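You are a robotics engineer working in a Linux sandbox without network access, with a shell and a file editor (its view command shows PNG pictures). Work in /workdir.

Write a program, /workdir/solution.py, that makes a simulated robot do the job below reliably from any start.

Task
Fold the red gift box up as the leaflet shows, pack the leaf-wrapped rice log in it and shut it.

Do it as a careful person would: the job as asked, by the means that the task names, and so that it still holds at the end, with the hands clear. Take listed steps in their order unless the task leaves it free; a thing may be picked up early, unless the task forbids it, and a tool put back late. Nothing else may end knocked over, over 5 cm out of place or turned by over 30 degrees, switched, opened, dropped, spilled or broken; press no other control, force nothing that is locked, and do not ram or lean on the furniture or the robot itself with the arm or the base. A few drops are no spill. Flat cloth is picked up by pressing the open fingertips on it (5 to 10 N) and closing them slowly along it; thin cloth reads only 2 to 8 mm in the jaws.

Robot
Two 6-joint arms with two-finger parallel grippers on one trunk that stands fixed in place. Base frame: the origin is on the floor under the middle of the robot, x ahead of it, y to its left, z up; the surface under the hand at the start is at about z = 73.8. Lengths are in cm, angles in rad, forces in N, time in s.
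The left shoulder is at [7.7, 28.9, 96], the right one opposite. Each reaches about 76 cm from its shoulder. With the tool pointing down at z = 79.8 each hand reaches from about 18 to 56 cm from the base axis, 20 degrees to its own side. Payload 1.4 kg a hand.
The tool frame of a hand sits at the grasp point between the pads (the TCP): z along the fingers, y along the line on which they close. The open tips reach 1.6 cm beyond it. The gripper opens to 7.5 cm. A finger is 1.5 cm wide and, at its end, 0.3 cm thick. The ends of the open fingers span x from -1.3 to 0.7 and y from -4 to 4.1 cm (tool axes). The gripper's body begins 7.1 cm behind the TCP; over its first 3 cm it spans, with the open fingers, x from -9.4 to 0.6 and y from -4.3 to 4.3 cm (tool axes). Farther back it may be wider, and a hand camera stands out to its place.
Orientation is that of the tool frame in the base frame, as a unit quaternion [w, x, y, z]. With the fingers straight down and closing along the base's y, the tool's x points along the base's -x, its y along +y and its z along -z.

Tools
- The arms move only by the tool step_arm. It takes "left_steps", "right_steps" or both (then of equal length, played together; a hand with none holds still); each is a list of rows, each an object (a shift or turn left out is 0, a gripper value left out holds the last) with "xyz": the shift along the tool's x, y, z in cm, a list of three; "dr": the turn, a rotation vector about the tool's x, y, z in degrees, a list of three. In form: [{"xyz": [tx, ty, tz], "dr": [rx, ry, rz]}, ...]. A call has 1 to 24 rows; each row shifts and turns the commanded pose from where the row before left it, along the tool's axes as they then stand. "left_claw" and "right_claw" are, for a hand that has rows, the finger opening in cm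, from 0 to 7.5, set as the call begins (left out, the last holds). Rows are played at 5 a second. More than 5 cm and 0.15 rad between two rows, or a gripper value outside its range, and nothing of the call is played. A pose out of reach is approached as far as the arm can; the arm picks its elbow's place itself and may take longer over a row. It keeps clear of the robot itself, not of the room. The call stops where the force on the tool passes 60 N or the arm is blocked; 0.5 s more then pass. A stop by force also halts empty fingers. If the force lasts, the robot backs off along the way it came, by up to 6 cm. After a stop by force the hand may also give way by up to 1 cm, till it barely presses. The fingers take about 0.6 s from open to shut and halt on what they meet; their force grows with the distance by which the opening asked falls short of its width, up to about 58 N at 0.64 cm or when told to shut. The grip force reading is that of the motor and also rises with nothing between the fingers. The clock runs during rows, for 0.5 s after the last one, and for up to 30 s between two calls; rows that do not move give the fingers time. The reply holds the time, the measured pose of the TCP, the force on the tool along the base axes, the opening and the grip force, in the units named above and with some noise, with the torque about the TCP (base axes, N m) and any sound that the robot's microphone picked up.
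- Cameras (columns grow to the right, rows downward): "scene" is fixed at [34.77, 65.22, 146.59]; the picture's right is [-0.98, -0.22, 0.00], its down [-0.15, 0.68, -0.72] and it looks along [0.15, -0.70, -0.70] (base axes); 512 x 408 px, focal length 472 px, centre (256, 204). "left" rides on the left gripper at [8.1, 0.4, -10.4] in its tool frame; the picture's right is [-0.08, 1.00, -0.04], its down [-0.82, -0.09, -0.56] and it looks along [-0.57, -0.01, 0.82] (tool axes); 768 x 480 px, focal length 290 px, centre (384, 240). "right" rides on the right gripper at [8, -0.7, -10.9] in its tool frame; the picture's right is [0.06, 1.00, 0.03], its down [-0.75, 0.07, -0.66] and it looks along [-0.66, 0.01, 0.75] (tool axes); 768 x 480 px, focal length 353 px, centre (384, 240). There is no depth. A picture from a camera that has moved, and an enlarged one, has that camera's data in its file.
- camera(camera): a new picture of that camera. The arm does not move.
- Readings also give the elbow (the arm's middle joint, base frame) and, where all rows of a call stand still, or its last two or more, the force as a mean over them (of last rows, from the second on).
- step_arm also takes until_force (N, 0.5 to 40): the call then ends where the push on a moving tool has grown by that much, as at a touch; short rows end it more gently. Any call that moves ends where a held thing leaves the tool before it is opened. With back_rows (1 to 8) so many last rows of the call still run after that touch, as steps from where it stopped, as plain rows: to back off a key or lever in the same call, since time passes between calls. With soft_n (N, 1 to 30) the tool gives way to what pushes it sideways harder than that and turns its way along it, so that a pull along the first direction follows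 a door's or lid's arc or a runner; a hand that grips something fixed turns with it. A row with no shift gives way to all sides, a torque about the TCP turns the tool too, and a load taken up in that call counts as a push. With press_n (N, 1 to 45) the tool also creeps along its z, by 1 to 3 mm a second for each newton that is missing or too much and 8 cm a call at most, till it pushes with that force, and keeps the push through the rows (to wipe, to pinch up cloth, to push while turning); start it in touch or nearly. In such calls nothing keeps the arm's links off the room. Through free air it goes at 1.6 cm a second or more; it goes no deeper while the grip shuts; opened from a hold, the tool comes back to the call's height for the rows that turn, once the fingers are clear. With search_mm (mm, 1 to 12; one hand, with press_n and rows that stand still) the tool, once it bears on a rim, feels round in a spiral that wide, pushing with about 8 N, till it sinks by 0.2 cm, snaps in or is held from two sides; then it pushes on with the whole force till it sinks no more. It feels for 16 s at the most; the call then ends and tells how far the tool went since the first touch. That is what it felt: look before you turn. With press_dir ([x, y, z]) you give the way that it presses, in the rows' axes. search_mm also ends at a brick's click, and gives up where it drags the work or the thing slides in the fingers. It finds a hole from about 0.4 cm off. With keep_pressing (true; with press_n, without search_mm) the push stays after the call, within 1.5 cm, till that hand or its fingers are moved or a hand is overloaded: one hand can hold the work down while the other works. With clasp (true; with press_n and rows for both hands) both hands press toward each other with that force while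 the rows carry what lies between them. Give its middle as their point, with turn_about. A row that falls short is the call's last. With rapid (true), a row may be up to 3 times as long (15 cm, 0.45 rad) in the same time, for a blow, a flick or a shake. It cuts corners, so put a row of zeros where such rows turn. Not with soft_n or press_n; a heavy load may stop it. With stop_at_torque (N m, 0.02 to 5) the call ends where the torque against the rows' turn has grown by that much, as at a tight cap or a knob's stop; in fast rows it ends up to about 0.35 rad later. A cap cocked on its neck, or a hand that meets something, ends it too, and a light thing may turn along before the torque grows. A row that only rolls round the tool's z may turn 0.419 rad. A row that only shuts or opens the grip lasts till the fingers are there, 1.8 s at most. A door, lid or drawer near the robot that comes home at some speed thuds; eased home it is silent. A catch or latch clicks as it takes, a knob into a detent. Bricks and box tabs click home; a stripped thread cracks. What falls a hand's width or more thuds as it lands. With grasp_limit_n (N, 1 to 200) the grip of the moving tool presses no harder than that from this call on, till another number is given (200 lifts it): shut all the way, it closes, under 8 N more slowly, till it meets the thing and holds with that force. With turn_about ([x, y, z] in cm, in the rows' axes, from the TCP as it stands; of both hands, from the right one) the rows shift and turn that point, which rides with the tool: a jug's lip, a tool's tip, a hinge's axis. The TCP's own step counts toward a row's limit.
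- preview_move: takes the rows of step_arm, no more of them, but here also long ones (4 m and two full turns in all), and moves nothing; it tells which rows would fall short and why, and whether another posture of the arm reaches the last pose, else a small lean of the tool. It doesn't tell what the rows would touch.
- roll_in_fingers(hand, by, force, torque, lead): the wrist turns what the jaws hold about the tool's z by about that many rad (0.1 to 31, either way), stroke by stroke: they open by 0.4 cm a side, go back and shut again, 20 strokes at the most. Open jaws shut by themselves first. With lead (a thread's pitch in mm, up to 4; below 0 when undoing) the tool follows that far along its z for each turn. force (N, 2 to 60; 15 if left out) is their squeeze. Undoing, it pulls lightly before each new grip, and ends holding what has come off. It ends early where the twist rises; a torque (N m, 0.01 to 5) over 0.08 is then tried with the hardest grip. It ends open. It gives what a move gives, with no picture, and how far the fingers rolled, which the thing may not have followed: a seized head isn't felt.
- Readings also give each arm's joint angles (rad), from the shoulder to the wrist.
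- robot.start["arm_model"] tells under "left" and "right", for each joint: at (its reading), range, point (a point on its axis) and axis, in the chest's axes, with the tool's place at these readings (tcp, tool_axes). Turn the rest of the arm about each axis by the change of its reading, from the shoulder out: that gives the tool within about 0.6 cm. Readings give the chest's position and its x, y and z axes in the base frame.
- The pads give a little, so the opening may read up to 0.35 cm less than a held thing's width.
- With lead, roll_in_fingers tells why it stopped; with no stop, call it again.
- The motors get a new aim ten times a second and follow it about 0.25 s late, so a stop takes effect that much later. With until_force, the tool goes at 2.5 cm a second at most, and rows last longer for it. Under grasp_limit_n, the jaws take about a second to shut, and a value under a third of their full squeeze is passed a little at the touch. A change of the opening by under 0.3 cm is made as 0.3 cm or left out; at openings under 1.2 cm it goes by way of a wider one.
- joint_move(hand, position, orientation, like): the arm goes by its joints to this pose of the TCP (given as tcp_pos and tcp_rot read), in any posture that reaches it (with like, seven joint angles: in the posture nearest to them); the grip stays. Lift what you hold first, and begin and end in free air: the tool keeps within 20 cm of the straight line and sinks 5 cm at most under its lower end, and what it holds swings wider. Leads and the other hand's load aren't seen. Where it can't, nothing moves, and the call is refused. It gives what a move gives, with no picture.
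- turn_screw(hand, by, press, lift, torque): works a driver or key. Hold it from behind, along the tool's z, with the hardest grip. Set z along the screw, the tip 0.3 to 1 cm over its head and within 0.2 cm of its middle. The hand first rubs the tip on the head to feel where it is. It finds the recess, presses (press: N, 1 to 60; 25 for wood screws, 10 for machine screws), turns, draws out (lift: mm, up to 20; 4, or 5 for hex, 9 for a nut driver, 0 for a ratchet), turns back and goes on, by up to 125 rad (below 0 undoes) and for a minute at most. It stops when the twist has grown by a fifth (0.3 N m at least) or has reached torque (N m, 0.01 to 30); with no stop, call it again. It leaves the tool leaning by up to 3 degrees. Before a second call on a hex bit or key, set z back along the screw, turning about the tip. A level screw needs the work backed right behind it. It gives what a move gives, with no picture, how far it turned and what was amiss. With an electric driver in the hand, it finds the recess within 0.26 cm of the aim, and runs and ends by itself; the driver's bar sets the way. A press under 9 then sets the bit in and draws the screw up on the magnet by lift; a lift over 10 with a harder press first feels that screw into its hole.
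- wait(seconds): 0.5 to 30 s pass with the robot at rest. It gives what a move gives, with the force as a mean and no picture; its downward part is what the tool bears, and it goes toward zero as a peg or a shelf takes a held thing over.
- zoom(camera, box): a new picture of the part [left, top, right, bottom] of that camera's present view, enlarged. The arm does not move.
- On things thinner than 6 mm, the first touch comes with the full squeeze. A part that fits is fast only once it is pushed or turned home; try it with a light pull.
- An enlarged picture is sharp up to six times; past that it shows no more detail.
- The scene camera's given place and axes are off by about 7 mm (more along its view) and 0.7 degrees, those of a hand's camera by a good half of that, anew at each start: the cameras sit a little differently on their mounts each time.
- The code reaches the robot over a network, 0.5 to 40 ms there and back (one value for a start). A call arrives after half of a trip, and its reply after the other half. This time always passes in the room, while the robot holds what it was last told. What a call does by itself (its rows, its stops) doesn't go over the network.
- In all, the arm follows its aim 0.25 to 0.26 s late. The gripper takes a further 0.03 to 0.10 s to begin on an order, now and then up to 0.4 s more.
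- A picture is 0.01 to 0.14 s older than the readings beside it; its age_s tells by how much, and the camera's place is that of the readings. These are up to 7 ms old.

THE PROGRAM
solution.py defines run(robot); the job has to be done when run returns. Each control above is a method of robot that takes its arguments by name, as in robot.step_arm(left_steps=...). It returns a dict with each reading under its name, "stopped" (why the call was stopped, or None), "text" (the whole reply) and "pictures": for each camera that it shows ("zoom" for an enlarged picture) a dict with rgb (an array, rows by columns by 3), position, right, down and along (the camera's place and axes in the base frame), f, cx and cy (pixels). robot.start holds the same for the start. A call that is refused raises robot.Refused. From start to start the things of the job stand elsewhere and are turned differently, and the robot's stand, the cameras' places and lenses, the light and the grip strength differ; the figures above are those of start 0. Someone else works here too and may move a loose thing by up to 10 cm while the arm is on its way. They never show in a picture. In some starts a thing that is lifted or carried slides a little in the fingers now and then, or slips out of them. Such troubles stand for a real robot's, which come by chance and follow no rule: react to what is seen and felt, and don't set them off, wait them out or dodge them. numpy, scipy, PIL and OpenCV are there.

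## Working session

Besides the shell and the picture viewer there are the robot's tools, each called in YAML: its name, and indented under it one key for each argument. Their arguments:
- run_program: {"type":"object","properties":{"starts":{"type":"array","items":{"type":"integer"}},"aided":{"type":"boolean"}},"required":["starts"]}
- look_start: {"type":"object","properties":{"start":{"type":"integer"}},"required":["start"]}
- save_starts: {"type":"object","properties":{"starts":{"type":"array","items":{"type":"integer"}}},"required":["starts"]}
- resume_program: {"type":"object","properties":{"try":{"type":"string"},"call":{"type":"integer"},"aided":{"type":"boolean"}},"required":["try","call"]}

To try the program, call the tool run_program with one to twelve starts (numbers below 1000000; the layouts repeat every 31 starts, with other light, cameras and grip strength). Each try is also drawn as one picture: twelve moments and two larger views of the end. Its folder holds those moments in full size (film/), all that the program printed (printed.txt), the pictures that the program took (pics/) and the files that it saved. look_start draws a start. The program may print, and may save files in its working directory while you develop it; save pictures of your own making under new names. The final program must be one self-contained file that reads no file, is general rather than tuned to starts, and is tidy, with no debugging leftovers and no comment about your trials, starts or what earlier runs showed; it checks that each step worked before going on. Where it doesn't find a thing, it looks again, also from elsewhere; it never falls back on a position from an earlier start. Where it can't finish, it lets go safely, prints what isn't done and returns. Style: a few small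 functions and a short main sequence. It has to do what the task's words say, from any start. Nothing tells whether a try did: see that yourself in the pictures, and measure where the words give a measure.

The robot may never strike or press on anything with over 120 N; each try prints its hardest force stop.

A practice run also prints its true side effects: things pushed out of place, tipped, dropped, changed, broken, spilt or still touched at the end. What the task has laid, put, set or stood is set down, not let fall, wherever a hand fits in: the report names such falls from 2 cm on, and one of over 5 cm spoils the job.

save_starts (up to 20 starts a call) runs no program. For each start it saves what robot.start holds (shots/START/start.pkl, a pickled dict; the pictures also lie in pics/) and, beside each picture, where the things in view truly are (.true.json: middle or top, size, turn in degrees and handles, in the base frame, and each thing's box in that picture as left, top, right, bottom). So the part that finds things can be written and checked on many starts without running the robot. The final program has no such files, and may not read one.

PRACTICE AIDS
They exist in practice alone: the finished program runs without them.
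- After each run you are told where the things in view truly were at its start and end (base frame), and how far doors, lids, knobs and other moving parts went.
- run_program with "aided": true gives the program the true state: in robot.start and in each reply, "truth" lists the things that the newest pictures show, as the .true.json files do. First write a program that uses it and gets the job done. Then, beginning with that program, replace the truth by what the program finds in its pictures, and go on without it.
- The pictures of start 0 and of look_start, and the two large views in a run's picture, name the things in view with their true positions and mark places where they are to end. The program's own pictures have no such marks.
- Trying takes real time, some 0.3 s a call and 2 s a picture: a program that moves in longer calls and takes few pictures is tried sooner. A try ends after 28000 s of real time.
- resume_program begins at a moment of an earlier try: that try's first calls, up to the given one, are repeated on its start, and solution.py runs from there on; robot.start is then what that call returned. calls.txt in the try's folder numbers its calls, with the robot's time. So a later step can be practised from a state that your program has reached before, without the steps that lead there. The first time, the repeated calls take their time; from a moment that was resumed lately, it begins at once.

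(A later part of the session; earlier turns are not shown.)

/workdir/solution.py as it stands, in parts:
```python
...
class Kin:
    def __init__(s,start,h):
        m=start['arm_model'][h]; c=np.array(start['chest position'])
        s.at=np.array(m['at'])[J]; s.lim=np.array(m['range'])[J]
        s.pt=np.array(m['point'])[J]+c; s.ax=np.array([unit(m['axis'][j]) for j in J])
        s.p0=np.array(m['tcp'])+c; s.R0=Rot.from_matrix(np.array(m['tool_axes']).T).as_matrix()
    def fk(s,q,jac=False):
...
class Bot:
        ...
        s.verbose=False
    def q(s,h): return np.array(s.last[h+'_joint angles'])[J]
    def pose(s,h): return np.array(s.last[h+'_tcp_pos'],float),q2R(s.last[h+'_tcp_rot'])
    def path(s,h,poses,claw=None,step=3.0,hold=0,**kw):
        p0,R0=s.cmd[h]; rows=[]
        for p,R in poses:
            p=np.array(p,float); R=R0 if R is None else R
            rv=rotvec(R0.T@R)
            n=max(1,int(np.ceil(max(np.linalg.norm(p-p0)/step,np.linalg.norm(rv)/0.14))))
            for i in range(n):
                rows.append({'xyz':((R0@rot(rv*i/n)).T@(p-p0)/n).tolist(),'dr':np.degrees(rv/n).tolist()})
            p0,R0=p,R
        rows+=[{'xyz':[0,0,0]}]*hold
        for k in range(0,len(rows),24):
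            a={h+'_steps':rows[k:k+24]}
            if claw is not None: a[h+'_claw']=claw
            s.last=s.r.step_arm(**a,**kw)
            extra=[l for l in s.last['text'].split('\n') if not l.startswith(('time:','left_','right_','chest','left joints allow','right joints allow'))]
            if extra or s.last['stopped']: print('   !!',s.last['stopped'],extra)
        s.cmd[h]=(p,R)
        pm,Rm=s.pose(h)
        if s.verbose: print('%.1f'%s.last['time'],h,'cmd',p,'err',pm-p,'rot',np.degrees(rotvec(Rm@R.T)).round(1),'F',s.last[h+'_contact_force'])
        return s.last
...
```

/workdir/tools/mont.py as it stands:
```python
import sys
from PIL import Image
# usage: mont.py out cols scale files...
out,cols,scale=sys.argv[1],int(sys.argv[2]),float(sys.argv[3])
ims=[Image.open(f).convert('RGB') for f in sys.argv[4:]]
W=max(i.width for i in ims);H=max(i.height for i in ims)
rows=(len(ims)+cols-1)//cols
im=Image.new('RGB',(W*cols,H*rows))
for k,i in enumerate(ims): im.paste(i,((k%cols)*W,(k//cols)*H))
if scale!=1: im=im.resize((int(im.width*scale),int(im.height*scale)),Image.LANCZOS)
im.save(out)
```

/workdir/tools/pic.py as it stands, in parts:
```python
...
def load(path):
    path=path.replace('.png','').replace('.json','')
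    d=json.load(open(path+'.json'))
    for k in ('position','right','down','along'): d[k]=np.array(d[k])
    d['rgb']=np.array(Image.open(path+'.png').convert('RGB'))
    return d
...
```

View /tmp/m.png

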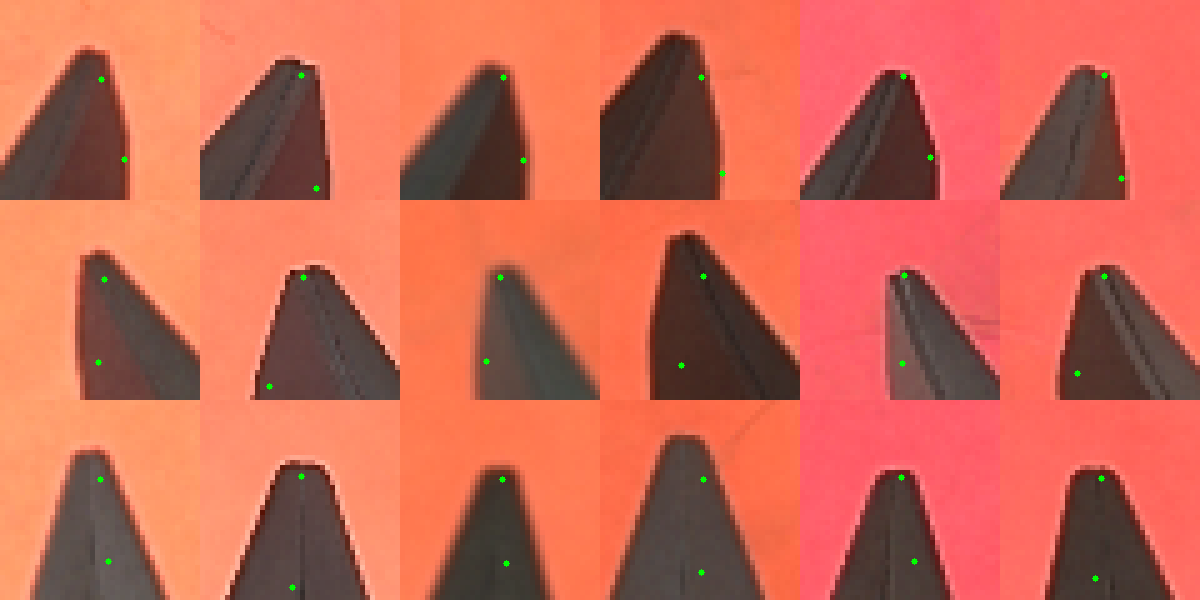

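```bash
cd /workdir && cat > dev/a_core.py <<'E'
import itertools

import cv2
import numpy as np
from scipy.ndimage import map_coordinates
from scipy.optimize import least_squares
from scipy.spatial.transform import Rotation

TABLE_GUESS = 73.8
UP = np.array([0.0, 0.0, 1.0])
TIP = np.array([0.0, 0.0, 1.6])
JOINTS = [0, 1, 3, 4, 5, 6]
SAG = np.radians([0, 0.08, 0.06, 0.6, 0.7, 0.3])


class Trouble(Exception):
    """A step did not work."""


# ---------------------------------------------------------------- geometry

def vec(*parts):
    return np.array(parts, float)


def unit(v):
    v = np.asarray(v, float)
    return v / (np.linalg.norm(v, axis=-1, keepdims=True) + 1e-12)


def rot(v):
    return cv2.Rodrigues(np.asarray(v, float))[0]


def rotvec(R):
    return Rotation.from_matrix(R).as_rotvec()


def heading(deg):
    return vec(np.cos(np.radians(deg)), np.sin(np.radians(deg)), 0)


def attitude(camera, lean=0.0, toward=0.0):
    """Tool axes: fingers down with the camera side at heading `camera`, then
    swung by `lean` so that they point toward heading `toward` (degrees)."""
    x = heading(camera)
    return rot(np.cross(-UP, heading(toward)) * np.radians(lean)) @ np.c_[x, np.cross(-UP, x), -UP]


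class View:
    """A picture with the place and axes of its camera."""

    def __init__(self, picture):
        self.rgb = picture["rgb"]
        self.f = picture["f"]
        self.centre = vec(picture["cx"], picture["cy"]) - 0.5
        self.p = np.array(picture["position"], float)
        self.R = Rotation.from_matrix(np.c_[picture["right"], picture["down"], picture["along"]]).as_matrix()

    def project(self, points, pose=None):
        p, R = pose or (self.p, self.R)
        d = (points - p) @ R
        return self.centre + self.f * d[..., :2] / np.maximum(d[..., 2:], 0.5)

    def ray(self, pixel):
        d = (np.asarray(pixel, float) - self.centre) / self.f
        return np.concatenate([d, np.ones(d.shape[:-1] + (1,))], -1) @ self.R.T

    def colours(self, pixels, blur=0.7):
        image = cv2.GaussianBlur(self.rgb.astype(np.float32), (0, 0), blur)
        at = [pixels[..., 1], pixels[..., 0]]
        return np.stack([map_coordinates(image[..., c], at, order=1, cval=np.nan) for c in range(3)], -1)


# -------------------------------------------------------------------- arms

class Arm:
    """One arm. `chain` is what the motors read; `tip` is where the fingertips
    truly are, in a frame that has the table top at z = 0."""

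    def __init__(self, start, name):
        model, chest = start["arm_model"][name], np.array(start["chest position"])
        self.name, self.side = name, 1 if name == "left" else -1
        self.zero = np.array(model["at"])[JOINTS]
        self.limits = np.array(model["range"])[JOINTS]
        self.points = np.array(model["point"])[JOINTS] + chest
        self.axes = unit(np.array(model["axis"])[JOINTS])
        self.tool = np.array(model["tcp"]) + chest, Rotation.from_matrix(np.array(model["tool_axes"]).T).as_matrix()
        eye = View(start["pictures"][name])
        self.mount = self.tool[1].T @ (eye.p - self.tool[0]), self.tool[1].T @ eye.R
        self.errors = np.zeros(15)
        self.sightings = []
        self.q = self.aim = self.zero

    def chain(self, q):
        R, t, points, axes = np.eye(3), np.zeros(3), [], []
        for axis, point, turn in zip(self.axes, self.points, q - self.zero):
            points.append(R @ point + t)
            axes.append(R @ axis)
            R = R @ rot(axis * turn)
            t = points[-1] - R @ point
        return R @ self.tool[0] + t, R @ self.tool[1], np.array(points), np.array(axes)

    def inverse(self, p, R, q):
        weight = vec(1, 1, 1, 20, 20, 20)
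        for _ in range(60):
            at, axes_now, points, axes = self.chain(q)
            miss = np.r_[p - at, cv2.Rodrigues(R @ axes_now.T)[0].ravel()] * weight
            if np.linalg.norm(miss) < 0.003:
                break
            J = np.c_[np.cross(axes, at - points), axes].T * weight[:, None]
            step = np.linalg.solve(J.T @ J + np.eye(6), J.T @ miss)
            q = np.clip(q + step / max(1, abs(step).max() / 0.4), *self.limits.T)
        return q, np.linalg.norm(miss)

    def sag(self, q):
        p, R, points, axes = self.chain(q)
        places = np.array([points[0], points[1:3].mean(0), points[2:4].mean(0), 0.2 * points[3] + 0.8 * points[4],
                           points[5] - 3.5 * R[:, 2], p + R @ [-4, 0, -9]])
        weights = vec(0, 14.4, 9.6, 4.6, 3.9, 6.9)
        levers = np.array([weights[j:] @ (places[j:] - points[j]) for j in range(6)]) / 100
        return SAG * (axes * np.cross(levers, -UP)).sum(1)

    def tip(self, q=None, errors=None, sag=None):
        q = self.q if q is None else q
        errors = self.errors if errors is None else errors
        p, R = self.chain(q + errors[:6] + (self.sag(q) if sag is None else sag))[:2]
        return p + errors[6:9] - TABLE_GUESS * UP + R @ TIP, R

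    def eye_in_tool(self, errors):
        return self.mount[0] + errors[9:12] - TIP, rot(errors[12:]) @ self.mount[1]

    def eye(self, q, errors=None, sag=None):
        errors = self.errors if errors is None else errors
        (p, R), (at, axes) = self.tip(q, errors, sag), self.eye_in_tool(errors)
        return p + R @ at, R @ axes

    def reach(self, p, R, seed=None, margin=0.02):
        """Motor angles that put the fingertips at a pose, or None."""
        seed = self.zero if seed is None else seed
        limits, self.limits = self.limits, self.limits + self.errors[:6, None]
        q, miss = self.inverse(p - R @ TIP + TABLE_GUESS * UP - self.errors[6:9], R, seed + self.errors[:6])
        self.limits = limits
        q = q - self.errors[:6]
        q = q - self.sag(q)
        inside = min((q - limits[:, 0]).min(), (limits[:, 1] - q).min())
        return q if miss < 0.05 and inside > margin and q[2] > 0.45 else None


class Rig:
    """Both arms and the cameras."""

    def __init__(self, robot):
        self.robot = robot
        self.arms = self.left, self.right = [Arm(robot.start, name) for name in ("left", "right")]
        self.scene = View(robot.start["pictures"]["scene"])
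        self.scene.p = self.scene.p - TABLE_GUESS * UP
        self.note(robot.start)

    def note(self, reply):
        self.reply = reply
        for arm in self.arms:
            w, x, y, z = reply[arm.name + "_tcp_rot"]
            arm.q = arm.inverse(np.array(reply[arm.name + "_tcp_pos"]), Rotation.from_quat([x, y, z, w]).as_matrix(),
                                np.array(reply[arm.name + "_joint angles"])[JOINTS])[0]
            arm.force = np.array(reply[arm.name + "_contact_force"])
            arm.opening = reply[arm.name + "_grip_width"]

    def play(self, tracks, claws=None, **options):
        """Run each arm through its list of motor angles, one row each."""
        count = max(len(track) for track in tracks.values())
        for first in range(0, count, 24):
            call = dict(options)
            for arm, track in tracks.items():
                rows = call[arm.name + "_steps"] = []
                for i in range(first, min(first + 24, count)):
                    p, R = arm.chain(arm.aim)[:2]
                    arm.aim = track[min(i, len(track) - 1)]
                    to, axes = arm.chain(arm.aim)[:2]
                    rows.append({"xyz": (R.T @ (to - p)).tolist(), "dr": np.degrees(rotvec(R.T @ axes)).tolist()})
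                if (claws or {}).get(arm) is not None:
                    call[arm.name + "_claw"] = float(claws[arm])
            self.note(self.robot.step_arm(**call))
            if self.reply["stopped"]:
                for arm in tracks:
                    arm.aim = arm.q
                return False
        return True

    def track(self, arm, poses, pace=2.5):
        """Motor angles along straight lines through fingertip poses."""
        q, track = arm.aim, []
        p, R = arm.tip(q)
        for to, axes in poses:
            axes = R if axes is None else axes
            turn = rotvec(axes @ R.T)
            count = int(max(np.linalg.norm(to - p) / pace, np.linalg.norm(turn) / 0.13)) + 1
            for share in np.arange(1, count + 1) / count:
                q = arm.reach(p + (to - p) * share, rot(turn * share) @ R, q, margin=0.0)
                if q is None:
                    raise Trouble(f"the {arm.name} hand cannot reach {np.round(to, 1)}")
                track.append(q)
            p, R = to, axes
        return track

    def swing(self, arm, q):
        """Motor angles along the straight way of the joints."""
        count = 1
        while True:
            track = np.linspace(arm.aim, q, count + 1)
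            poses = [arm.chain(step)[:2] for step in track]
            size = max(max(np.linalg.norm(a[0] - b[0]) / 4.0, np.linalg.norm(rotvec(a[1].T @ b[1])) / 0.14)
                       for a, b in zip(poses, poses[1:]))
            if size <= 1:
                return list(track[1:])
            count = int(count * size) + 1

    def move(self, arm, poses, pace=2.5, claw=None, rest=0, **options):
        track = self.track(arm, poses, pace)
        return self.play({arm: track + track[-1:] * rest}, {arm: claw}, **options)

    def grip(self, arm, claw, rows=1, **options):
        return self.play({arm: [arm.aim] * rows}, {arm: claw}, **options)

    def look(self, arm):
        view = View(self.robot.camera(camera=arm.name)["pictures"][arm.name])
        R = view.R @ arm.mount[1].T
        view.q = arm.inverse(view.p - R @ arm.mount[0], R, arm.q)[0]
        view.p, view.R = arm.eye(view.q)
        return view

    def overview(self, points=None):
        """The scene camera's picture, enlarged round the given points."""
        if points is None:
            view = View(self.robot.camera(camera="scene")["pictures"]["scene"])
        else:
            pixels, size = self.scene.project(points), self.scene.rgb.shape[1::-1]
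            box = np.r_[np.clip(pixels.min(0) - 8, 0, np.subtract(size, 40)), np.clip(pixels.max(0) + 8, 40, size)]
            view = View(self.robot.zoom(camera="scene", box=[int(b) for b in box])["pictures"]["zoom"])
        view.p, view.R = self.scene.p, self.scene.R
        return view

E
cat > dev/b_flat.py <<'E'

# ---------------------------------------------------------- the flat blank

# Half of the blank's outline (cm): u runs from the front wall to the lid, v to the left.
OUTLINE = [(-9.7, 0), (-10.0, 0.75), (-10.78, 1.1), (-10.78, 8.85), (-10.66, 8.85), (-10.5, 11.05), (-9.05, 13.52),
           (-5.7, 13.52), (-5.2, 13.52), (-5.2, 14.78), (-4.9, 14.78), (-4.6, 20.8), (4.6, 20.8), (4.9, 14.78),
           (5.2, 14.78), (5.2, 13.52), (5.7, 13.52), (9.05, 13.52), (10.5, 11.05), (10.6, 9.9), (11.0, 9.6),
           (11.5, 9.9), (12.1, 10.7), (12.9, 11.5), (13.95, 12.3), (15.25, 13.13), (18.6, 13.13), (20.35, 8.27),
           (20.76, 8.27), (20.76, 7.85), (23.75, 7.85), (24.6, 7.68), (25.3, 7.2), (25.8, 6.5), (25.98, 5.65),
           (25.98, 0)]
CARD = 0.2


def redness(colours):
    return (colours[..., 0] - colours[..., 1]) / (colours[..., 0] + colours[..., 1] + 20)


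def laid(place, points):
    """Points of the blank's frame on the table; place is x, y and the lid's heading (rad)."""
    return np.asarray(points, float) @ rot(UP * place[2]).T + [place[0], place[1], 0]


def outline_samples():
    """Points along the blank's outline, with the outward direction at each."""
    points, normals = [], []
    for a, b in zip(np.array(OUTLINE), np.array(OUTLINE[1:])):
        count, (du, dv) = int(np.linalg.norm(b - a) / 0.6), unit(b - a)
        for i, side in itertools.product(range(count), (1, -1)):
            u, v = a + (b - a) * (i + 0.5) / count
            points.append((u, side * v, 0))
            normals.append((-dv, side * du, 0))
    return np.array(points), np.array(normals)


def table_map(view, height=0.0, cell=0.5):
    """The picture spread over the table, with the place of each cell."""
    x, y = np.meshgrid(np.arange(-5, 100, cell), np.arange(-55, 70, cell), indexing="ij")
    cells = np.stack([x, y, np.full_like(x, height)], -1)
    return view.colours(view.project(cells)), cells


def search_blank(view):
    """Place of the flat blank that best matches the picture, and how well (0 to 1)."""
    colours, cells = table_map(view)
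    red = np.nan_to_num(redness(colours))
    coloured = np.nan_to_num(np.ptp(colours, axis=-1) / (colours.max(-1) + 10)) > 0.17
    near = coloured & (abs(cells[..., 0] - 50) < 20) & (abs(cells[..., 1] - 5) < 45)
    if near.sum() < 200:
        return np.zeros(3), 0.0
    table, card = np.percentile(red[near], [25, 93])
    evidence = (np.clip((red - 0.4 * table - 0.6 * card) * 5 / (card - table + 1e-3), -1, 1) * coloured).astype(np.float32)
    corners = np.array([(u, v, 0) for u, v in OUTLINE] + [(u, -v, 0) for u, v in OUTLINE[::-1]])
    best = np.zeros(3), 0.0
    for turn in np.radians(np.arange(0, 360, 3)):
        shape = np.zeros((121, 121), np.uint8)
        cv2.fillPoly(shape, [np.round(laid((0, 0, turn), corners)[:, 1::-1] * 2 + 60).astype(np.int32)], 1)
        pattern = 2.0 * shape - cv2.dilate(shape, np.ones((9, 9), np.uint8))
        _, score, _, (j, i) = cv2.minMaxLoc(cv2.matchTemplate(evidence, pattern.astype(np.float32), cv2.TM_CCORR))
        if score / abs(pattern).sum() > best[1]:
            best = vec(*cells[i + 60, j + 60, :2], turn), score / abs(pattern).sum()
    return best


def trace_outline(view, place, pose_of, spread, ranges):
    """Fit the unknowns of `pose_of` (a camera pose) to the blank's edges in a picture.
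    Returns them and the edges that agree: points, their pixels and the normals there."""
    points, outward = outline_samples()
    points, outward = laid(place, points), outward @ rot(UP * place[2]).T
    points[:, 2] = np.where(((view.p - points) * outward).sum(1) > 0, 0.02, CARD - 0.02)
    x = np.zeros(len(spread))
    for span in ranges:
        pose = pose_of(x)
        pixels = view.project(points, pose)
        normals = unit(view.project(points + 0.1 * np.cross(UP, outward), pose) - pixels)[:, ::-1] * [-1, 1]
        steps = np.arange(-span - 3, span + 3.1, 0.5)
        colours = view.colours(pixels[:, None] + normals[:, None] * steps[:, None])
        red = redness(colours)
        drop = np.nan_to_num(red[:, 4:-8] - red[:, 8:-4]) * (red[:, :-12] > 0.22)
        drop *= colours[:, 12:, 0] > 0.45 * colours[:, :-12, 0]
        seen = drop.max(1) > 0.05
        found = (pixels + normals * steps[6:-6][drop.argmax(1), None])[seen]

        def misses(x):
            return np.r_[((view.project(points[seen], pose_of(x)) - found) * normals[seen]).sum(1), x / spread]

        x = least_squares(misses, x, loss="cauchy", f_scale=max(0.7, span / 6), x_scale=spread, max_nfev=20).x
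    good = abs(misses(x)[:len(found)]) < 1.2
    return x, (points[seen][good], found[good], normals[seen][good])


def refine_blank(view, place, ranges=(8, 5, 3)):
    """The blank's place by its edges, and the number of edge points that agree."""
    centre = vec(place[0], place[1], 0)

    def pose_of(x):
        back = rot(-UP * x[2])
        return centre + back @ (view.p - centre - [x[0], x[1], 0]), back @ view.R

    x, edges = trace_outline(view, place, pose_of, vec(3, 3, 0.1), ranges)
    return place + x, len(edges[0])


def sight(view, place, ranges):
    """A camera's true pose by the flat blank at a known place, and the edges that gave it."""
    def pose_of(x):
        return view.p + x[:3], rot(x[3:]) @ view.R

    x, edges = trace_outline(view, place, pose_of, vec(1.5, 1.5, 1.5, 0.08, 0.08, 0.08), ranges)
    return pose_of(x), edges


# ------------------------------------------------------------- calibration

ERROR_SPREAD = np.r_[[0.04] * 6, [2.0] * 3, [0.7] * 3, [0.006] * 3]


def find_fingertips(arm, view):
    """Corners of the two fingertips in the tool's frame, with their pixels, where they show against the card."""
    found = []
    for side in (-1, 1):
        corner = vec(0.6, side * (arm.opening / 2 + 0.12), 0)
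        u, v = np.round(view.project(corner, arm.eye_in_tool(arm.errors))).astype(int) - 40
        patch = view.rgb[v:v + 80, u:u + 80].astype(np.float32)
        vivid = cv2.resize(patch[..., 0] - patch[..., 1], None, fx=4, fy=4, interpolation=cv2.INTER_CUBIC)
        if redness(patch[:4]).min() < 0.2:
            continue
        _, labels, stats, _ = cv2.connectedComponentsWithStats((vivid < 0.52 * np.median(vivid[:16])).astype(np.uint8))
        if len(stats) > 1:
            rows, columns = np.nonzero(labels == 1 + stats[1:, cv2.CC_STAT_AREA].argmax())
            top = columns[rows <= rows.min() + 6]
            if rows.min() > 16 and rows.max() == 319 and np.ptp(top) < 48:
                found.append((corner, vec(u + top.mean() / 4 - 0.375, v + rows.min() / 4 - 0.25)))
    return found


def solve_errors(arm):
    """Joint offsets, the arm's stand and the camera's seat, from all its sightings of the blank."""
    def misses(errors):
        parts = [errors / ERROR_SPREAD]
        for view, sag, (points, pixels, normals), tips in arm.sightings:
            parts.append(((view.project(points, arm.eye(view.q, errors, sag)) - pixels) * normals).sum(1) / 3)
            parts += [(view.project(corner, arm.eye_in_tool(errors)) - pixel) * 1.5 for corner, pixel in tips]
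        return np.concatenate(parts)

    fit = least_squares(misses, arm.errors, loss="soft_l1", x_scale=ERROR_SPREAD, max_nfev=25)
    arm.errors = fit.x
    return 3 * np.median(abs(fit.fun))


def viewpoints(arm, place, count):
    """Postures, as different as can be, from which the hand's camera sees the blank."""
    target, found = laid(place, (4, 0, 0)), []
    for camera, lean, toward in itertools.product(range(0, 360, 30), (12, 35), range(0, 360, 60)):
        R = attitude(camera, lean, toward)
        along = R @ [-0.52, 0, 0.85]
        p = target - 30 * along - R @ arm.eye_in_tool(arm.errors)[0]
        if along[2] < -0.65 and p[2] > 9.5 and p[0] < 54:
            q = arm.reach(p, R, margin=0.12)
            if q is not None and 0.8 < q[2] < 2.5:
                found.append(q)
    chosen = sorted(found, key=lambda q: np.linalg.norm(q - arm.q))[:1]
    while len(chosen) < min(count, len(found)):
        chosen.append(max(found, key=lambda q: min(np.linalg.norm((q - c) * [1, 1, 1, 1, 1.5, 0.5]) for c in chosen)))
    return sorted(chosen, key=lambda q: q[5])


def calibrate(rig, arm, place, count):
    for q in viewpoints(arm, place, count):
        rig.play({arm: rig.swing(arm, q) + [q] * 3}, {arm: 7.5})
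        view = rig.look(arm)
        _, edges = sight(view, place, (50, 35, 25, 16, 10, 6, 4, 3))
        if len(edges[0]) > 60:
            arm.sightings.append((view, arm.sag(view.q), edges, find_fingertips(arm, view)))
            miss = solve_errors(arm)
            print(arm.name, len(edges[0]), len(arm.sightings[-1][3]), round(miss, 2), end="; ")
    print("\n", np.degrees(arm.errors[:6]), arm.errors[6:12])


def park(rig, *arms):
    rig.play({arm: rig.swing(arm, vec(-0.1, 0.1, 1.65, 1.05, 1.57, 0)) for arm in arms})

E
cat > dev/dbg.py <<'E'

import pickle, os, time, copy
np.set_printoptions(precision=2, suppress=True, linewidth=220)
SHORT={'front wall':'F','back wall':'B','lid':'lid','tuck flap':'tuck','left front ear':'eFL','right front ear':'eFR','left back ear':'eBL','right back ear':'eBR','left outer wall':'oL','left wall top':'tL','left inner wall':'iL','right outer wall':'oR','right wall top':'tR','right inner wall':'iR','left lid wing':'wL','right lid wing':'wR'}
class Spy:
    def __init__(s,robot,n=0):
        s.r=robot; s.start=robot.start; s.Refused=robot.Refused; s.T={}; s.n=n; s.take(robot.start)
    def take(s,r):
        s.fresh={t['name'] for t in r.get('truth') or []}
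        for t in r.get('truth') or []: s.T[t['name']]=t
    def __getattr__(s,k):
        def f(**a):
            r=getattr(s.r,k)(**a); s.n+=1; s.take(r)
            if k in('step_arm','wait'):
                extra=[l for l in r['text'].split('\n') if not l.startswith(('time:','left_','right_','chest','left joints allow','right joints allow'))]
                if extra or r['stopped']: print('   !! call',s.n,r['stopped'],extra)
            return r
        return f
    def state(s):
        b=s.T.get('red gift box')
        if not b: return ''
        return 'box %s %d t%d '%(b['centre'],(b['yaw']+90+180)%360-180,b['tilt'])+' '.join('%s=%d%s'%(v,round(s.T['red gift box '+k]['now']),'' if 'red gift box '+k in s.fresh else '?') for k,v in SHORT.items() if 'red gift box '+k in s.T and abs(s.T['red gift box '+k]['now'])>=0.5)
def say(rig,tag,arm=None):
    s=rig.robot
    print('#%d %s'%(s.n,tag),*(['tip',arm.tip()[0],'aim',arm.tip(arm.aim)[0],'F',arm.force.round(0)] if arm else []),s.state())
def save(rig,tag,**kw):
    r=rig.robot; rig.robot=None
    pickle.dump((rig,r.n,r.T,kw),open('%s.pkl'%tag,'wb')); rig.robot=r
    print('SAVED',tag,'call',r.n)
class _U(pickle.Unpickler):
    def find_class(s,m,n): return globals()[n] if n in('Rig','Arm','View','Box','Job') else super().find_class(m,n)
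def restore(robot,path):
    rig,n,T,kw=_U(open('/workdir/runs/'+path+'.pkl','rb')).load()
    if robot is not None:
        rig.robot=Spy(robot,n); T.update(rig.robot.T); rig.robot.T=T
    return rig,kw
E
cat > mk.sh <<'E'
#!/bin/bash
# usage: mk.sh < experiment main
cd /workdir; cat dev/[a-z]_*.py dev/dbg.py > dev/all.py; cat dev/all.py - > solution.py; python3 -m py_compile solution.py
E
chmod +x mk.sh; ./mk.sh <<'E'
def run(robot):
    rig=Rig(Spy(robot))
    park(rig,*rig.arms)
    v=rig.overview(); place,score=search_blank(v); print(place,score)
    v=rig.overview(laid(place,outline_samples()[0])); place,n=refine_blank(v,place,(14,8,5,3)); print(place,n)
    (rig.scene.p,rig.scene.R),e=sight(v,place,(6,4,3)); print(len(e[0]),rig.scene.p-v.p)
    for arm in rig.arms:
        calibrate(rig,arm,place,7); park(rig,arm)
    save(rig,'cal',place=place)
E
cat > /tmp/t.py <<'E'
import sys,json; sys.path.insert(0,'dev')
from all import *
for i in range(31):
    st=pickle.load(open(f'shots/{i}/start.pkl','rb')); v=View(st['pictures']['scene']); v.p-=TABLE_GUESS*UP
    b=json.load(open(f'shots/{i}/pics/000_scene.true.json'))['things'][0]
    t=time.time(); pl,sc=search_blank(v); pl,n=refine_blank(v,pl)
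    print(i,(pl[:2]-b['centre'][:2]).round(1),'%.0f'%((np.degrees(pl[2])-b['yaw']+90)%360-180),'%.2f'%sc,n,end=' | ')
E
python3 /tmp/t.py
```

```text
0 [ 0.5 -1.1] 0 0.87 161 | 1 [0.9 1.7] -1 0.69 172 | 2 [-1.5  3.4] 1 0.89 213 | 3 [-0.7 -1.1] 0 0.69 182 | 4 [ 0.  -1.1] -0 0.94 213 | 5 [-0.4 -0.1] -0 0.84 181 | 6 [-0.4 -1.6] 1 0.60 90 | 7 [-0.3 -0. ] -1 0.73 177 | 8 [ 0.7 -0.2] 0 0.90 138 | 9 [-1.  0.] 1 0.81 181 | 10 [-0.1 -1.1] -0 0.91 202 | 11 [-1.1  0.3] 1 0.90 210 | 12 [1.5 0.5] -0 0.90 206 | 13 [0.1 0.8] -1 0.90 128 | 14 [-0.  -1.1] 1 0.93 222 | 15 [-0.  -0.8] 0 0.61 134 | 16 [-1.4 -1.9] -1 0.64 138 | 17 [ 0.  -0.2] -0 0.93 211 | 18 [0.3 0.3] 0 0.95 193 | 19 [0.8 1.3] -0 0.87 180 | 20 [ 0.2 -0.1] -0 0.90 212 | 21 [ 1.  -0.3] -0 0.91 222 | 22 [-0.3 -0. ] 1 0.85 141 | 23 [0.1 0.5] 0 0.78 167 | 24 [ 0.6 -0.2] 1 0.65 192 | 25 [-0.3 -0.3] -0 0.79 189 | 26 [-0.6 -0.7] -1 0.56 153 | 27 [ 0.7 -0.1] -0 0.79 150 | 28 [-0.6  0.6] -0 0.89 204 | 29 [ 0.2 -0. ] -0 0.62 157 | 30 [-0.8 -0.1] -0 0.73 174 | 
```

run_program:
  starts: [0]
  aided: true

```text
start 0: the program crashed; ended at 49 s after 33 calls; force stops 0; side effects: none; picture: runs/007_start0/film.png
truly, at the start (base frame, cm): red gift box middle [42.1, 5.6, 73.9], turned -86.0 degrees; leaf-wrapped rice log middle [56.2, -11.8, 76.0], turned -72.0 degrees; red gift box inside top [42.5, 5.6, 74.0], turned -86.0 degrees; red gift box left front ear middle [33.7, 16.1, 73.9], turned to -0.0 degrees (shut 90.0, open 0.0); red gift box front wall middle [34.2, 5.1, 73.9], turned to -0.0 degrees (shut 90.0, open 0.0); red gift box right inner wall middle [43.2, -12.4, 73.9], turned to -0.0 degrees (shut 90.0, open 0.0); red gift box right wall top middle [43.1, -9.4, 73.9], turned to -0.0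 degrees (shut 90.0, open 0.0); red gift box left outer wall middle [41.4, 17.5, 73.9], turned to -0.0 degrees (shut 90.0, open 0.0); red gift box right front ear middle [35.1, -5.9, 73.9], turned to -0.0 degrees (shut 90.0, open 0.0); red gift box left wall top middle [41.2, 20.6, 73.9], turned to -0.0 degrees (shut 90.0, open 0.0); red gift box right outer wall middle [42.9, -6.3, 73.9], turned to -0.0 degrees (shut 90.0, open 0.0); red gift box left inner wall middle [41.0, 23.6, 73.9], turned to -0.0 degrees (shut 90.0, open 0.0); red gift box left back ear middle [49.2, 17.1, 73.9], turned to -0.0 degrees (shut 90.0, open 0.0); red gift box back wall middle [50.1, 6.1, 73.9], turned to -0.0 degrees (shut 90.0, open 0.0); red gift box right back ear middle [50.6, -5.0, 73.9], turned to -0.0 degrees (shut 90.0, open 0.0); filter chamber middle [44.2, -40.7, 76.5], turned -90.0 degrees
truly, at the end (base frame, cm): red gift box middle [42.1, 5.6, 73.9], turned -86.0 degrees; leaf-wrapped rice log middle [56.2, -11.8, 76.0], turned -72.0 degrees; red gift box inside top [42.5, 5.6, 74.0], turned -86.0 degrees; filter chamber middle [44.2, -40.7, 76.5], turned -90.0 degrees; red gift box left inner wall middle [41.0, 23.6, 73.9], turned to -0.0 degrees (shut 90.0, open 0.0); red gift box left wall top middle [41.2, 20.6, 73.9], turned to -0.0 degrees (shut 90.0, open 0.0); glass with sweet milk middle [31.6, -50.5, 78.0], turned -86.0 degrees; red gift box left outer wall middle [41.4, 17.5, 73.9], turned to -0.0 degrees (shut 90.0, open 0.0); red gift box left front ear middle [33.7, 16.1, 73.9], turned to -0.0 degrees (shut 90.0, open 0.0); red gift box left back ear middle [49.2, 17.1, 73.9], turned to -0.0 degrees (shut 90.0, open 0.0); filter plate middle [58.7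, -40.3, 74.8], turned -34.0 degrees; red gift box right inner wall middle [43.2, -12.4, 73.9], turned to -0.0 degrees (shut 90.0, open 0.0); red gift box right wall top middle [43.1, -9.4, 73.9], turned to -0.0 degrees (shut 90.0, open 0.0); red gift box left lid wing middle [57.4, 16.9, 73.9], turned to -0.0 degrees (shut 90.0, open 0.0); red gift box right outer wall middle [42.9, -6.3, 73.9], turned to -0.0 degrees (shut 90.0, open 0.0); red gift box right front ear middle [35.1, -5.9, 73.9], turned to -0.0 degrees (shut 90.0, open 0.0)
truly, parts that move: red gift box left front ear turns from 90 (shut) to 0 (open) degrees: -0 at the start, -0 to -0 on the way, -0 at the end; red gift box front wall turns from 90 (shut) to 0 (open) degrees: -0 at the start, -0 to -0 on the way, -0 at the end; red gift box right inner wall turns from 90 (shut) to 0 (open) degrees: -0 at the start, -0 to -0 on the way, -0 at the end; red gift box right wall top turns from 90 (shut) to 0 (open) degrees: -0 at the start, -0 to -0 on the way, -0 at the end; red gift box left outer wall turns from 90 (shut) to 0 (open) degrees: -0 at the start, -0 to -0 on the way, -0 at the end; red gift box right front ear turns from 90 (shut) to 0 (open) degrees: -0 at the start, -0 to -0 on the way, -0 at the end; red gift box left wall top turns from 90 (shut) to 0 (open) degrees: -0 at the start, -0 to -0 on the way, -0 at the end; red gift box right outer wall turns from 90 (shut) to 0 (open) degrees: -0 at the start, -0 to -0 on the way, -0 at the end
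[42.5   4.5   0.05] 0.39725994650826263
[42.4   4.71  0.07] 71
136 [ 0.24 -1.26 -0.09]
left 196 2 0.05; left 169 1 0.51; left 159 2 0.56; left 175 2 0.47; left 155 2 0.54; left 160 1 0.58; left 151 1 0.56; 
 [-1.64 -1.02 -0.13  4.39 -2.18  1.25] [ 1.8  -0.97 -0.46  0.02 -0.2  -0.22]
right 127 2 0.04; right 106 2 0.27; right 150 2 0.32; right 139 2 0.48; right 143 0 0.5; right 110 2 0.56; right 117 2 0.59; 
 [-0.71 -2.29  0.74  4.09 -0.93 -1.56] [ 2.05 -0.5  -0.75 -0.59  0.44  1.17]
Traceback (most recent call last):
  File "solution.py", line 468, in run
    save(rig,'cal',place=place)
    ~~~~^^^^^^^^^^^^^^^^^^^^^^^
  File "solution.py", line 451, in save
    pickle.dump((rig,r.n,r.T,kw),open('%s.pkl'%tag,'wb')); rig.robot=r
    ~~~~~~~~~~~^^^^^^^^^^^^^^^^^^^^^^^^^^^^^^^^^^^^^^^^^^
_pickle.PicklingError: Can't pickle <class '<run_path>.Rig'>: import of module '<run_path>' failed
```

```bash
cd /workdir && python3 - <<'E'
s=open('dev/dbg.py').read()
i=s.index('def save(')
s=s[:i]+'''import sys, types
_m=sys.modules['_sol']=types.ModuleType('_sol')
for _n,_c in list(globals().items()):
    if isinstance(_c,type) and _c.__module__==__name__: _c.__module__='_sol'; setattr(_m,_n,_c)
def save(rig,tag,**kw):
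    r=rig.robot; rig.robot=None
    pickle.dump((rig,r.n,r.T,kw),open('%s.pkl'%tag,'wb')); rig.robot=r
    print('SAVED',tag,'call',r.n)
def restore(robot,path):
    rig,n,T,kw=pickle.load(open('/workdir/runs/'+path+'.pkl','rb'))
    if robot is not None:
        rig.robot=Spy(robot,n); T.update(rig.robot.T); rig.robot.T=T
    return rig,kw
def peek(rig,p,r=8):
    return rig.overview(np.array(p)+np.array(list(itertools.product((-r,r),(-r,r),(0,r*0.7)))))
'''
open('dev/dbg.py','w').write(s)
E
./mk.sh <<'E'
def run(robot):
    rig=Rig(Spy(robot)); L,Rr=rig.arms
    v=rig.scene; place,score=search_blank(v)
    v=rig.overview(laid(place,outline_samples()[0])); place,n=refine_blank(v,place,(14,8,5,3)); print(place,n)
    (rig.scene.p,rig.scene.R),e=sight(v,place,(6,4,3))
    park(rig,*rig.arms)
    for arm in rig.arms:
        calibrate(rig,arm,place,7); park(rig,arm)
    save(rig,'cal',place=place)
    P=lambda *a: laid(place,a); yaw=np.degrees(place[2])
    A=attitude(150,15,-60)
    rig.play({L:rig.swing(L,L.reach(P(0,3,6),A))},{L:0})
    for z in (1,0.5,0.2,0,-0.2,-0.5):
        rig.move(L,[(P(0,3,z),A)],rest=2); say(rig,'L',L)
    A=attitude(180+yaw,50,90+yaw)
    off=A@[0,1.5,0]*np.sign(A[2,1])
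    rig.play({Rr:rig.swing(Rr,Rr.reach(P(2.5,-22,6)+off,A))},{Rr:3})
    save(rig,'a',place=place)
    for z in (1,0.4,0.2,0):
        rig.move(Rr,[(P(2.5,-22,z)+off,A)],rest=2); say(rig,'R',Rr)
    print(off)
    for v in (-21.2,-20.8,-20.4,-20,-19.5,-19):
        rig.move(Rr,[(P(2.5,v,0)+off,A)],pace=0.3,rest=1); peek(rig,P(0,-14,0)); say(rig,'R',Rr)
    rig.look(Rr)
    for z in (0.5,1,2):
        rig.move(Rr,[(P(2.5,v,z)+off,A)],pace=0.3,rest=1); peek(rig,P(0,-14,0)); say(rig,'R',Rr)
    rig.look(Rr)
E
```

```text
(no output)
```

run_program:
  starts: [0]
  aided: true

```text
start 0: the program ran to its end; ended at 76 s after 64 calls; force stops 0; side effects: the hand isn't clear of gift box; picture: runs/008_start0/film.png
truly, at the start (base frame, cm): red gift box middle [42.1, 5.6, 73.9], turned -86.0 degrees; leaf-wrapped rice log middle [56.2, -11.8, 76.0], turned -72.0 degrees; red gift box inside top [42.5, 5.6, 74.0], turned -86.0 degrees; red gift box left front ear middle [33.7, 16.1, 73.9], turned to -0.0 degrees (shut 90.0, open 0.0); red gift box front wall middle [34.2, 5.1, 73.9], turned to -0.0 degrees (shut 90.0, open 0.0); red gift box right inner wall middle [43.2, -12.4, 73.9], turned to -0.0 degrees (shut 90.0, open 0.0); red gift box right wall top middle [43.1, -9.4, 73.9], turned to -0.0 degrees (shut 90.0, open 0.0); red gift box left outer wall middle [41.4, 17.5, 73.9], turned to -0.0 degrees (shut 90.0, open 0.0); red gift box right front ear middle [35.1, -5.9, 73.9], turned to -0.0 degrees (shut 90.0, open 0.0); red gift box left wall top middle [41.2, 20.6, 73.9], turned to -0.0 degrees (shut 90.0, open 0.0); red gift box right outer wall middle [42.9, -6.3, 73.9], turned to -0.0 degrees (shut 90.0, open 0.0);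 red gift box left inner wall middle [41.0, 23.6, 73.9], turned to -0.0 degrees (shut 90.0, open 0.0); red gift box left back ear middle [49.2, 17.1, 73.9], turned to -0.0 degrees (shut 90.0, open 0.0); red gift box back wall middle [50.1, 6.1, 73.9], turned to -0.0 degrees (shut 90.0, open 0.0); red gift box right back ear middle [50.6, -5.0, 73.9], turned to -0.0 degrees (shut 90.0, open 0.0); filter chamber middle [44.2, -40.7, 76.5], turned -90.0 degrees
truly, at the end (base frame, cm): red gift box middle [42.2, 5.9, 73.9], turned -87.0 degrees; leaf-wrapped rice log middle [56.2, -11.8, 76.0], turned -72.0 degrees; red gift box inside top [42.6, 5.9, 74.0], turned -87.0 degrees; red gift box right inner wall middle [43.2, -12.1, 74.1], turned to 0.8 degrees (shut 90.0, open 0.0); red gift box right wall top middle [43.0, -9.1, 73.9], turned to 0.9 degrees (shut 90.0, open 0.0); red gift box front wall middle [34.3, 5.5, 73.9], turned to 0.0 degrees (shut 90.0, open 0.0); red gift box back wall middle [50.1, 6.4, 73.9], turned to -0.0 degrees (shut 90.0, open 0.0); red gift box left outer wall middle [41.5, 17.9, 73.9], turned to 0.0 degrees (shut 90.0, open 0.0); red gift box right outer wall middle [42.9, -6.0, 73.9], turned to 0.7 degrees (shut 90.0, open 0.0); red gift box right back ear middle [50.6, -4.7, 73.9], turned to 0.0 degrees (shut 90.0, open 0.0); red gift box left front ear middle [33.8, 16.5, 73.9], turned to 0.0 degrees (shut 90.0, open 0.0); red gift box left back ear middle [49.3, 17.4, 73.9], turned to 0.0 degrees (shut 90.0, open 0.0); red gift box left wall top middle [41.3, 20.9, 73.9], turned to -0.0 degrees (shut 90.0, open 0.0); red gift box right front ear middle [35.0, -5.6, 73.9], turned to 0.0 degrees (shut 90.0, open 0.0); red gift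 box left inner wall middle [41.2, 23.9, 73.9], turned to -0.0 degrees (shut 90.0, open 0.0); red gift box lid middle [57.9, 6.8, 73.9], turned to 0.0 degrees (shut 90.0, open 0.0)
truly, parts that move: red gift box left front ear turns from 90 (shut) to 0 (open) degrees: -0 at the start, -0 to -0 on the way, 0 at the end; red gift box front wall turns from 90 (shut) to 0 (open) degrees: -0 at the start, -0 to -0 on the way, 0 at the end; red gift box right inner wall turns from 90 (shut) to 0 (open) degrees: -0 at the start, -0 to 0.8 on the way, 0.8 at the end; red gift box right wall top turns from 90 (shut) to 0 (open) degrees: -0 at the start, -0 to 0.9 on the way, 0.9 at the end; red gift box left outer wall turns from 90 (shut) to 0 (open) degrees: -0 at the start, -0 to -0 on the way, 0 at the end; red gift box right front ear turns from 90 (shut) to 0 (open) degrees: -0 at the start, -0 to -0 on the way, 0 at the end; red gift box left wall top turns from 90 (shut) to 0 (open) degrees: -0 at the start, -0 to -0 on the way, -0 at the end; red gift box right outer wall turns from 90 (shut) to 0 (open) degrees: -0 at the start, -0 to 0.7 on the way, 0.7 at the end
[42.43  4.67  0.07] 98
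left 196 2 0.03; left 168 1 0.45; left 160 2 0.54; left 176 2 0.51; left 156 2 0.57; left 158 1 0.59; left 153 1 0.58; 
 [-1.57 -1.15 -0.08  4.46 -2.15  1.34] [ 1.86 -0.98 -0.55  0.03 -0.2  -0.24]
right 127 2 0.07; right 106 2 0.17; right 150 2 0.35; right 139 2 0.48; right 140 0 0.55; right 107 2 0.6; right 119 2 0.66; 
 [-0.72 -2.23  0.83  3.96 -0.92 -1.64] [ 2.09 -0.53 -0.66 -0.6   0.44  1.17]
SAVED cal call 32
#34 L tip [42.21  7.39  1.3 ] aim [42.22  7.67  1.  ] F [ 1. -0.  0.] box [42.1, 5.6, 73.9] 4 t0 
#35 L tip [42.2   7.53  0.7 ] aim [42.22  7.67  0.5 ] F [-1. -1.  1.] box [42.1, 5.6, 73.9] 4 t0 
#36 L tip [42.21  7.51  0.49] aim [42.22  7.67  0.2 ] F [-1. -1.  2.] box [42.1, 5.6, 73.9] 4 t0 
#37 L tip [42.21  7.53  0.46] aim [42.22  7.67 -0.  ] F [-2.  1.  2.] box [42.1, 5.6, 73.9] 4 t0 
#38 L tip [42.21  7.53  0.45] aim [42.22  7.67 -0.2 ] F [-2.  0.  2.] box [42.1, 5.6, 73.9] 4 t0 
#39 L tip [42.19  7.54  0.41] aim [42.22  7.67 -0.5 ] F [-1.  0.  4.] box [42.1, 5.6, 73.9] 4 t0 
SAVED a call 40
#41 R tip [ 46.17 -16.16   2.42] aim [ 46.34 -16.14   2.15] F [-8.  1.  3.] box [42.2, 5.6, 73.9] 4 t0 
#42 R tip [ 46.12 -16.19   1.8 ] aim [ 46.34 -16.14   1.55] F [-2.  1.  0.] box [42.2, 5.6, 73.9] 4 t0 
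#43 R tip [ 46.23 -16.2    1.49] aim [ 46.34 -16.14   1.35] F [-3.  0.  1.] box [42.2, 5.6, 73.9] 4 t0 
#44 R tip [ 46.22 -16.21   1.32] aim [ 46.34 -16.14   1.15] F [-2. -1.  2.] box [42.2, 5.6, 73.9] 4 t0 
[-0.07  0.96  1.15]
#46 R tip [ 46.33 -16.     1.34] aim [ 46.29 -15.35   1.15] F [-3. -1.  2.] box [42.2, 5.6, 73.9] 4 t0 
#48 R tip [ 46.49 -15.8    1.32] aim [ 46.26 -14.95   1.15] F [ 1. -3.  2.] box [42.2, 5.6, 73.9] 4 t0 
#50 R tip [ 46.59 -15.37   1.34] aim [ 46.23 -14.55   1.15] F [ 3. -3.  1.] box [42.2, 5.6, 73.9] 4 t0 
#52 R tip [ 46.63 -15.09   1.33] aim [ 46.2  -14.15   1.15] F [ 2. -4.  1.] box [42.2, 5.6, 73.9] 4 t0 
#54 R tip [ 46.61 -14.66   1.32] aim [ 46.17 -13.65   1.15] F [ 2. -3.  0.] box [42.2, 5.6, 73.9] 4 t0 
#56 R tip [ 46.61 -14.53   1.31] aim [ 46.14 -13.15   1.15] F [ 3. -6.  2.] box [42.2, 5.6, 73.9] 4 t0 
#59 R tip [ 46.59 -14.5    1.34] aim [ 46.14 -13.15   1.65] F [ 3. -5.  0.] box [42.2, 5.6, 73.9] 3 t0 
#61 R tip [ 46.55 -14.32   1.43] aim [ 46.14 -13.15   2.15] F [ 3. -4. -1.] box [42.2, 5.9, 73.9] 3 t0 
#63 R tip [ 46.03 -13.59   2.41] aim [ 46.14 -13.15   3.15] F [ 1. -0. -0.] box [42.2, 5.9, 73.9] 3 t0 oR=1 tR=1 iR=1
```

```bash
cd /workdir && cat > tools/show.sh <<'E'
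#!/bin/bash
# show.sh cols scale n1 n2 ...  (indices from the end if negative) of latest run's pics
d=${D:-$(ls -dt /workdir/runs/*/ | head -1)}
python3 - "$d" "$@" <<'P'
import sys,glob,subprocess
d,cols,scale,*idx=sys.argv[1:]
f=sorted(glob.glob(d+'/pics/*.png')); f=[x for x in f if '/000_' not in x]
sel=[]
for i in idx:
    if ':' in i: sel+=f[slice(*[int(a) if a else None for a in i.split(':')])]
    else: sel.append(f[int(i)])
print(len(f),[s.split('/')[-1][:-4] for s in sel])
subprocess.run(['python3','/workdir/tools/mont.py','/tmp/m.png',cols,scale]+sel)
P
E
chmod +x tools/show.sh; tools/show.sh 2 0.8 -6 -5 -2 -1
```

```text
26 ['068_zoom', '069_right', '075_zoom', '076_right']
```

View /tmp/m.png

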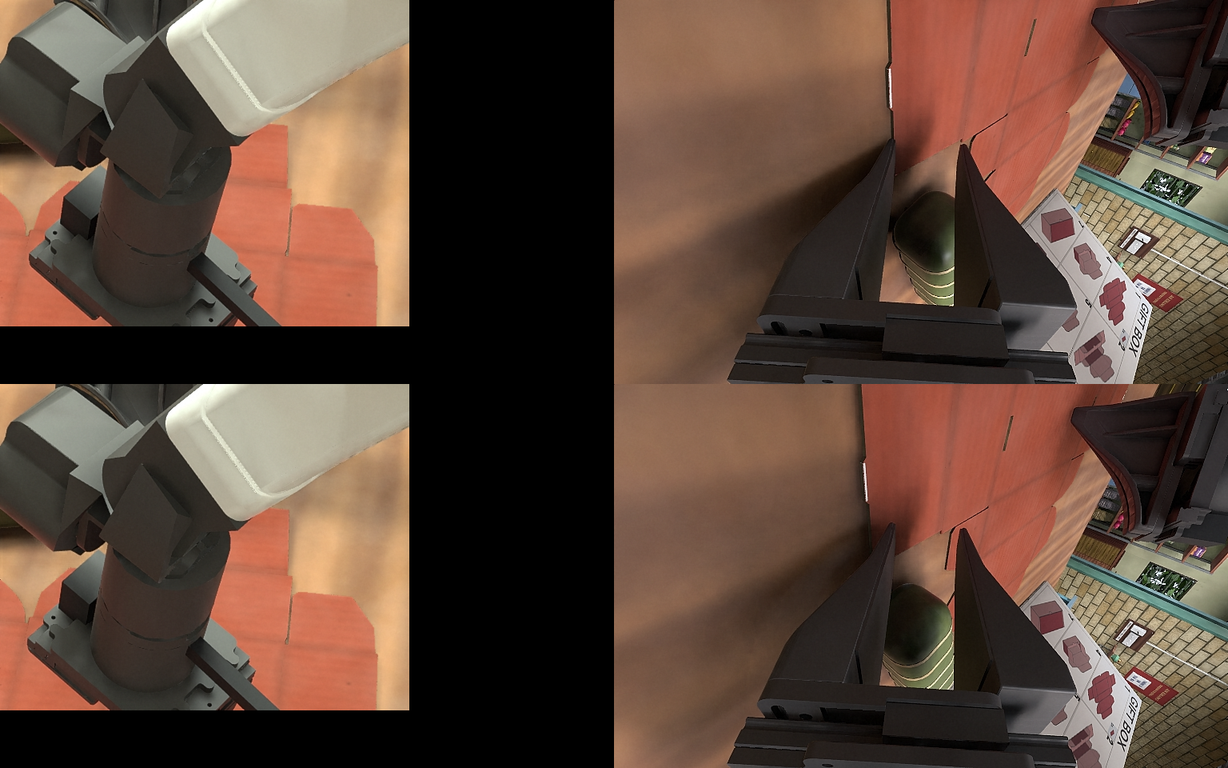

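```bash
cd /workdir && ./mk.sh <<'E'
def run(robot):
    rig,kw=restore(robot,'008_start0/a'); L,Rr=rig.arms; place=kw['place']
    P=lambda *a: laid(place,a); yaw=np.degrees(place[2])
    rig.move(L,[(P(0,3,-2.0),None)],pace=0.5); say(rig,'L',L)
    def st(tag):
        T=rig.robot.T; p,R=Rr.tip(); pa,Ra=Rr.tip(Rr.aim)
        loc=lambda p: rot(-UP*place[2])@(p-[place[0],place[1],0])
        print(tag,loc(p-R@o),loc(pa-Ra@o),Rr.force,[T['red gift box right '+k]['now'] for k in('outer wall','wall top','inner wall')],T['red gift box']['centre'])
    for lean in (25,):
        A=attitude(180+yaw,lean,90+yaw)
        o=vec(0,1.5,0)*np.sign(A[1,1]); off=A@o
        rig.move(Rr,[(P(2.5,-22,3)+off,A),(P(2.5,-21.7,0.5)+off,A)]); rig.look(Rr)
        rig.move(Rr,[(P(2.5,-21.7,-0.2)+off,A)],pace=0.3); st('down')
        rig.move(Rr,[(P(2.5,-19.6,-0.1)+off,A)],pace=0.3); st('in')
        for v,z in ((-19.6,0.5),(-19.6,1),(-19.6,1.5),(-19.5,2),(-19.3,3),(-19,4),(-18,5)):
            rig.move(Rr,[(P(2.5,v,z)+off,A)],pace=0.25); st('up')
        rig.look(Rr)
    save(rig,'b',place=place)
E
```

```text
(no output)
```

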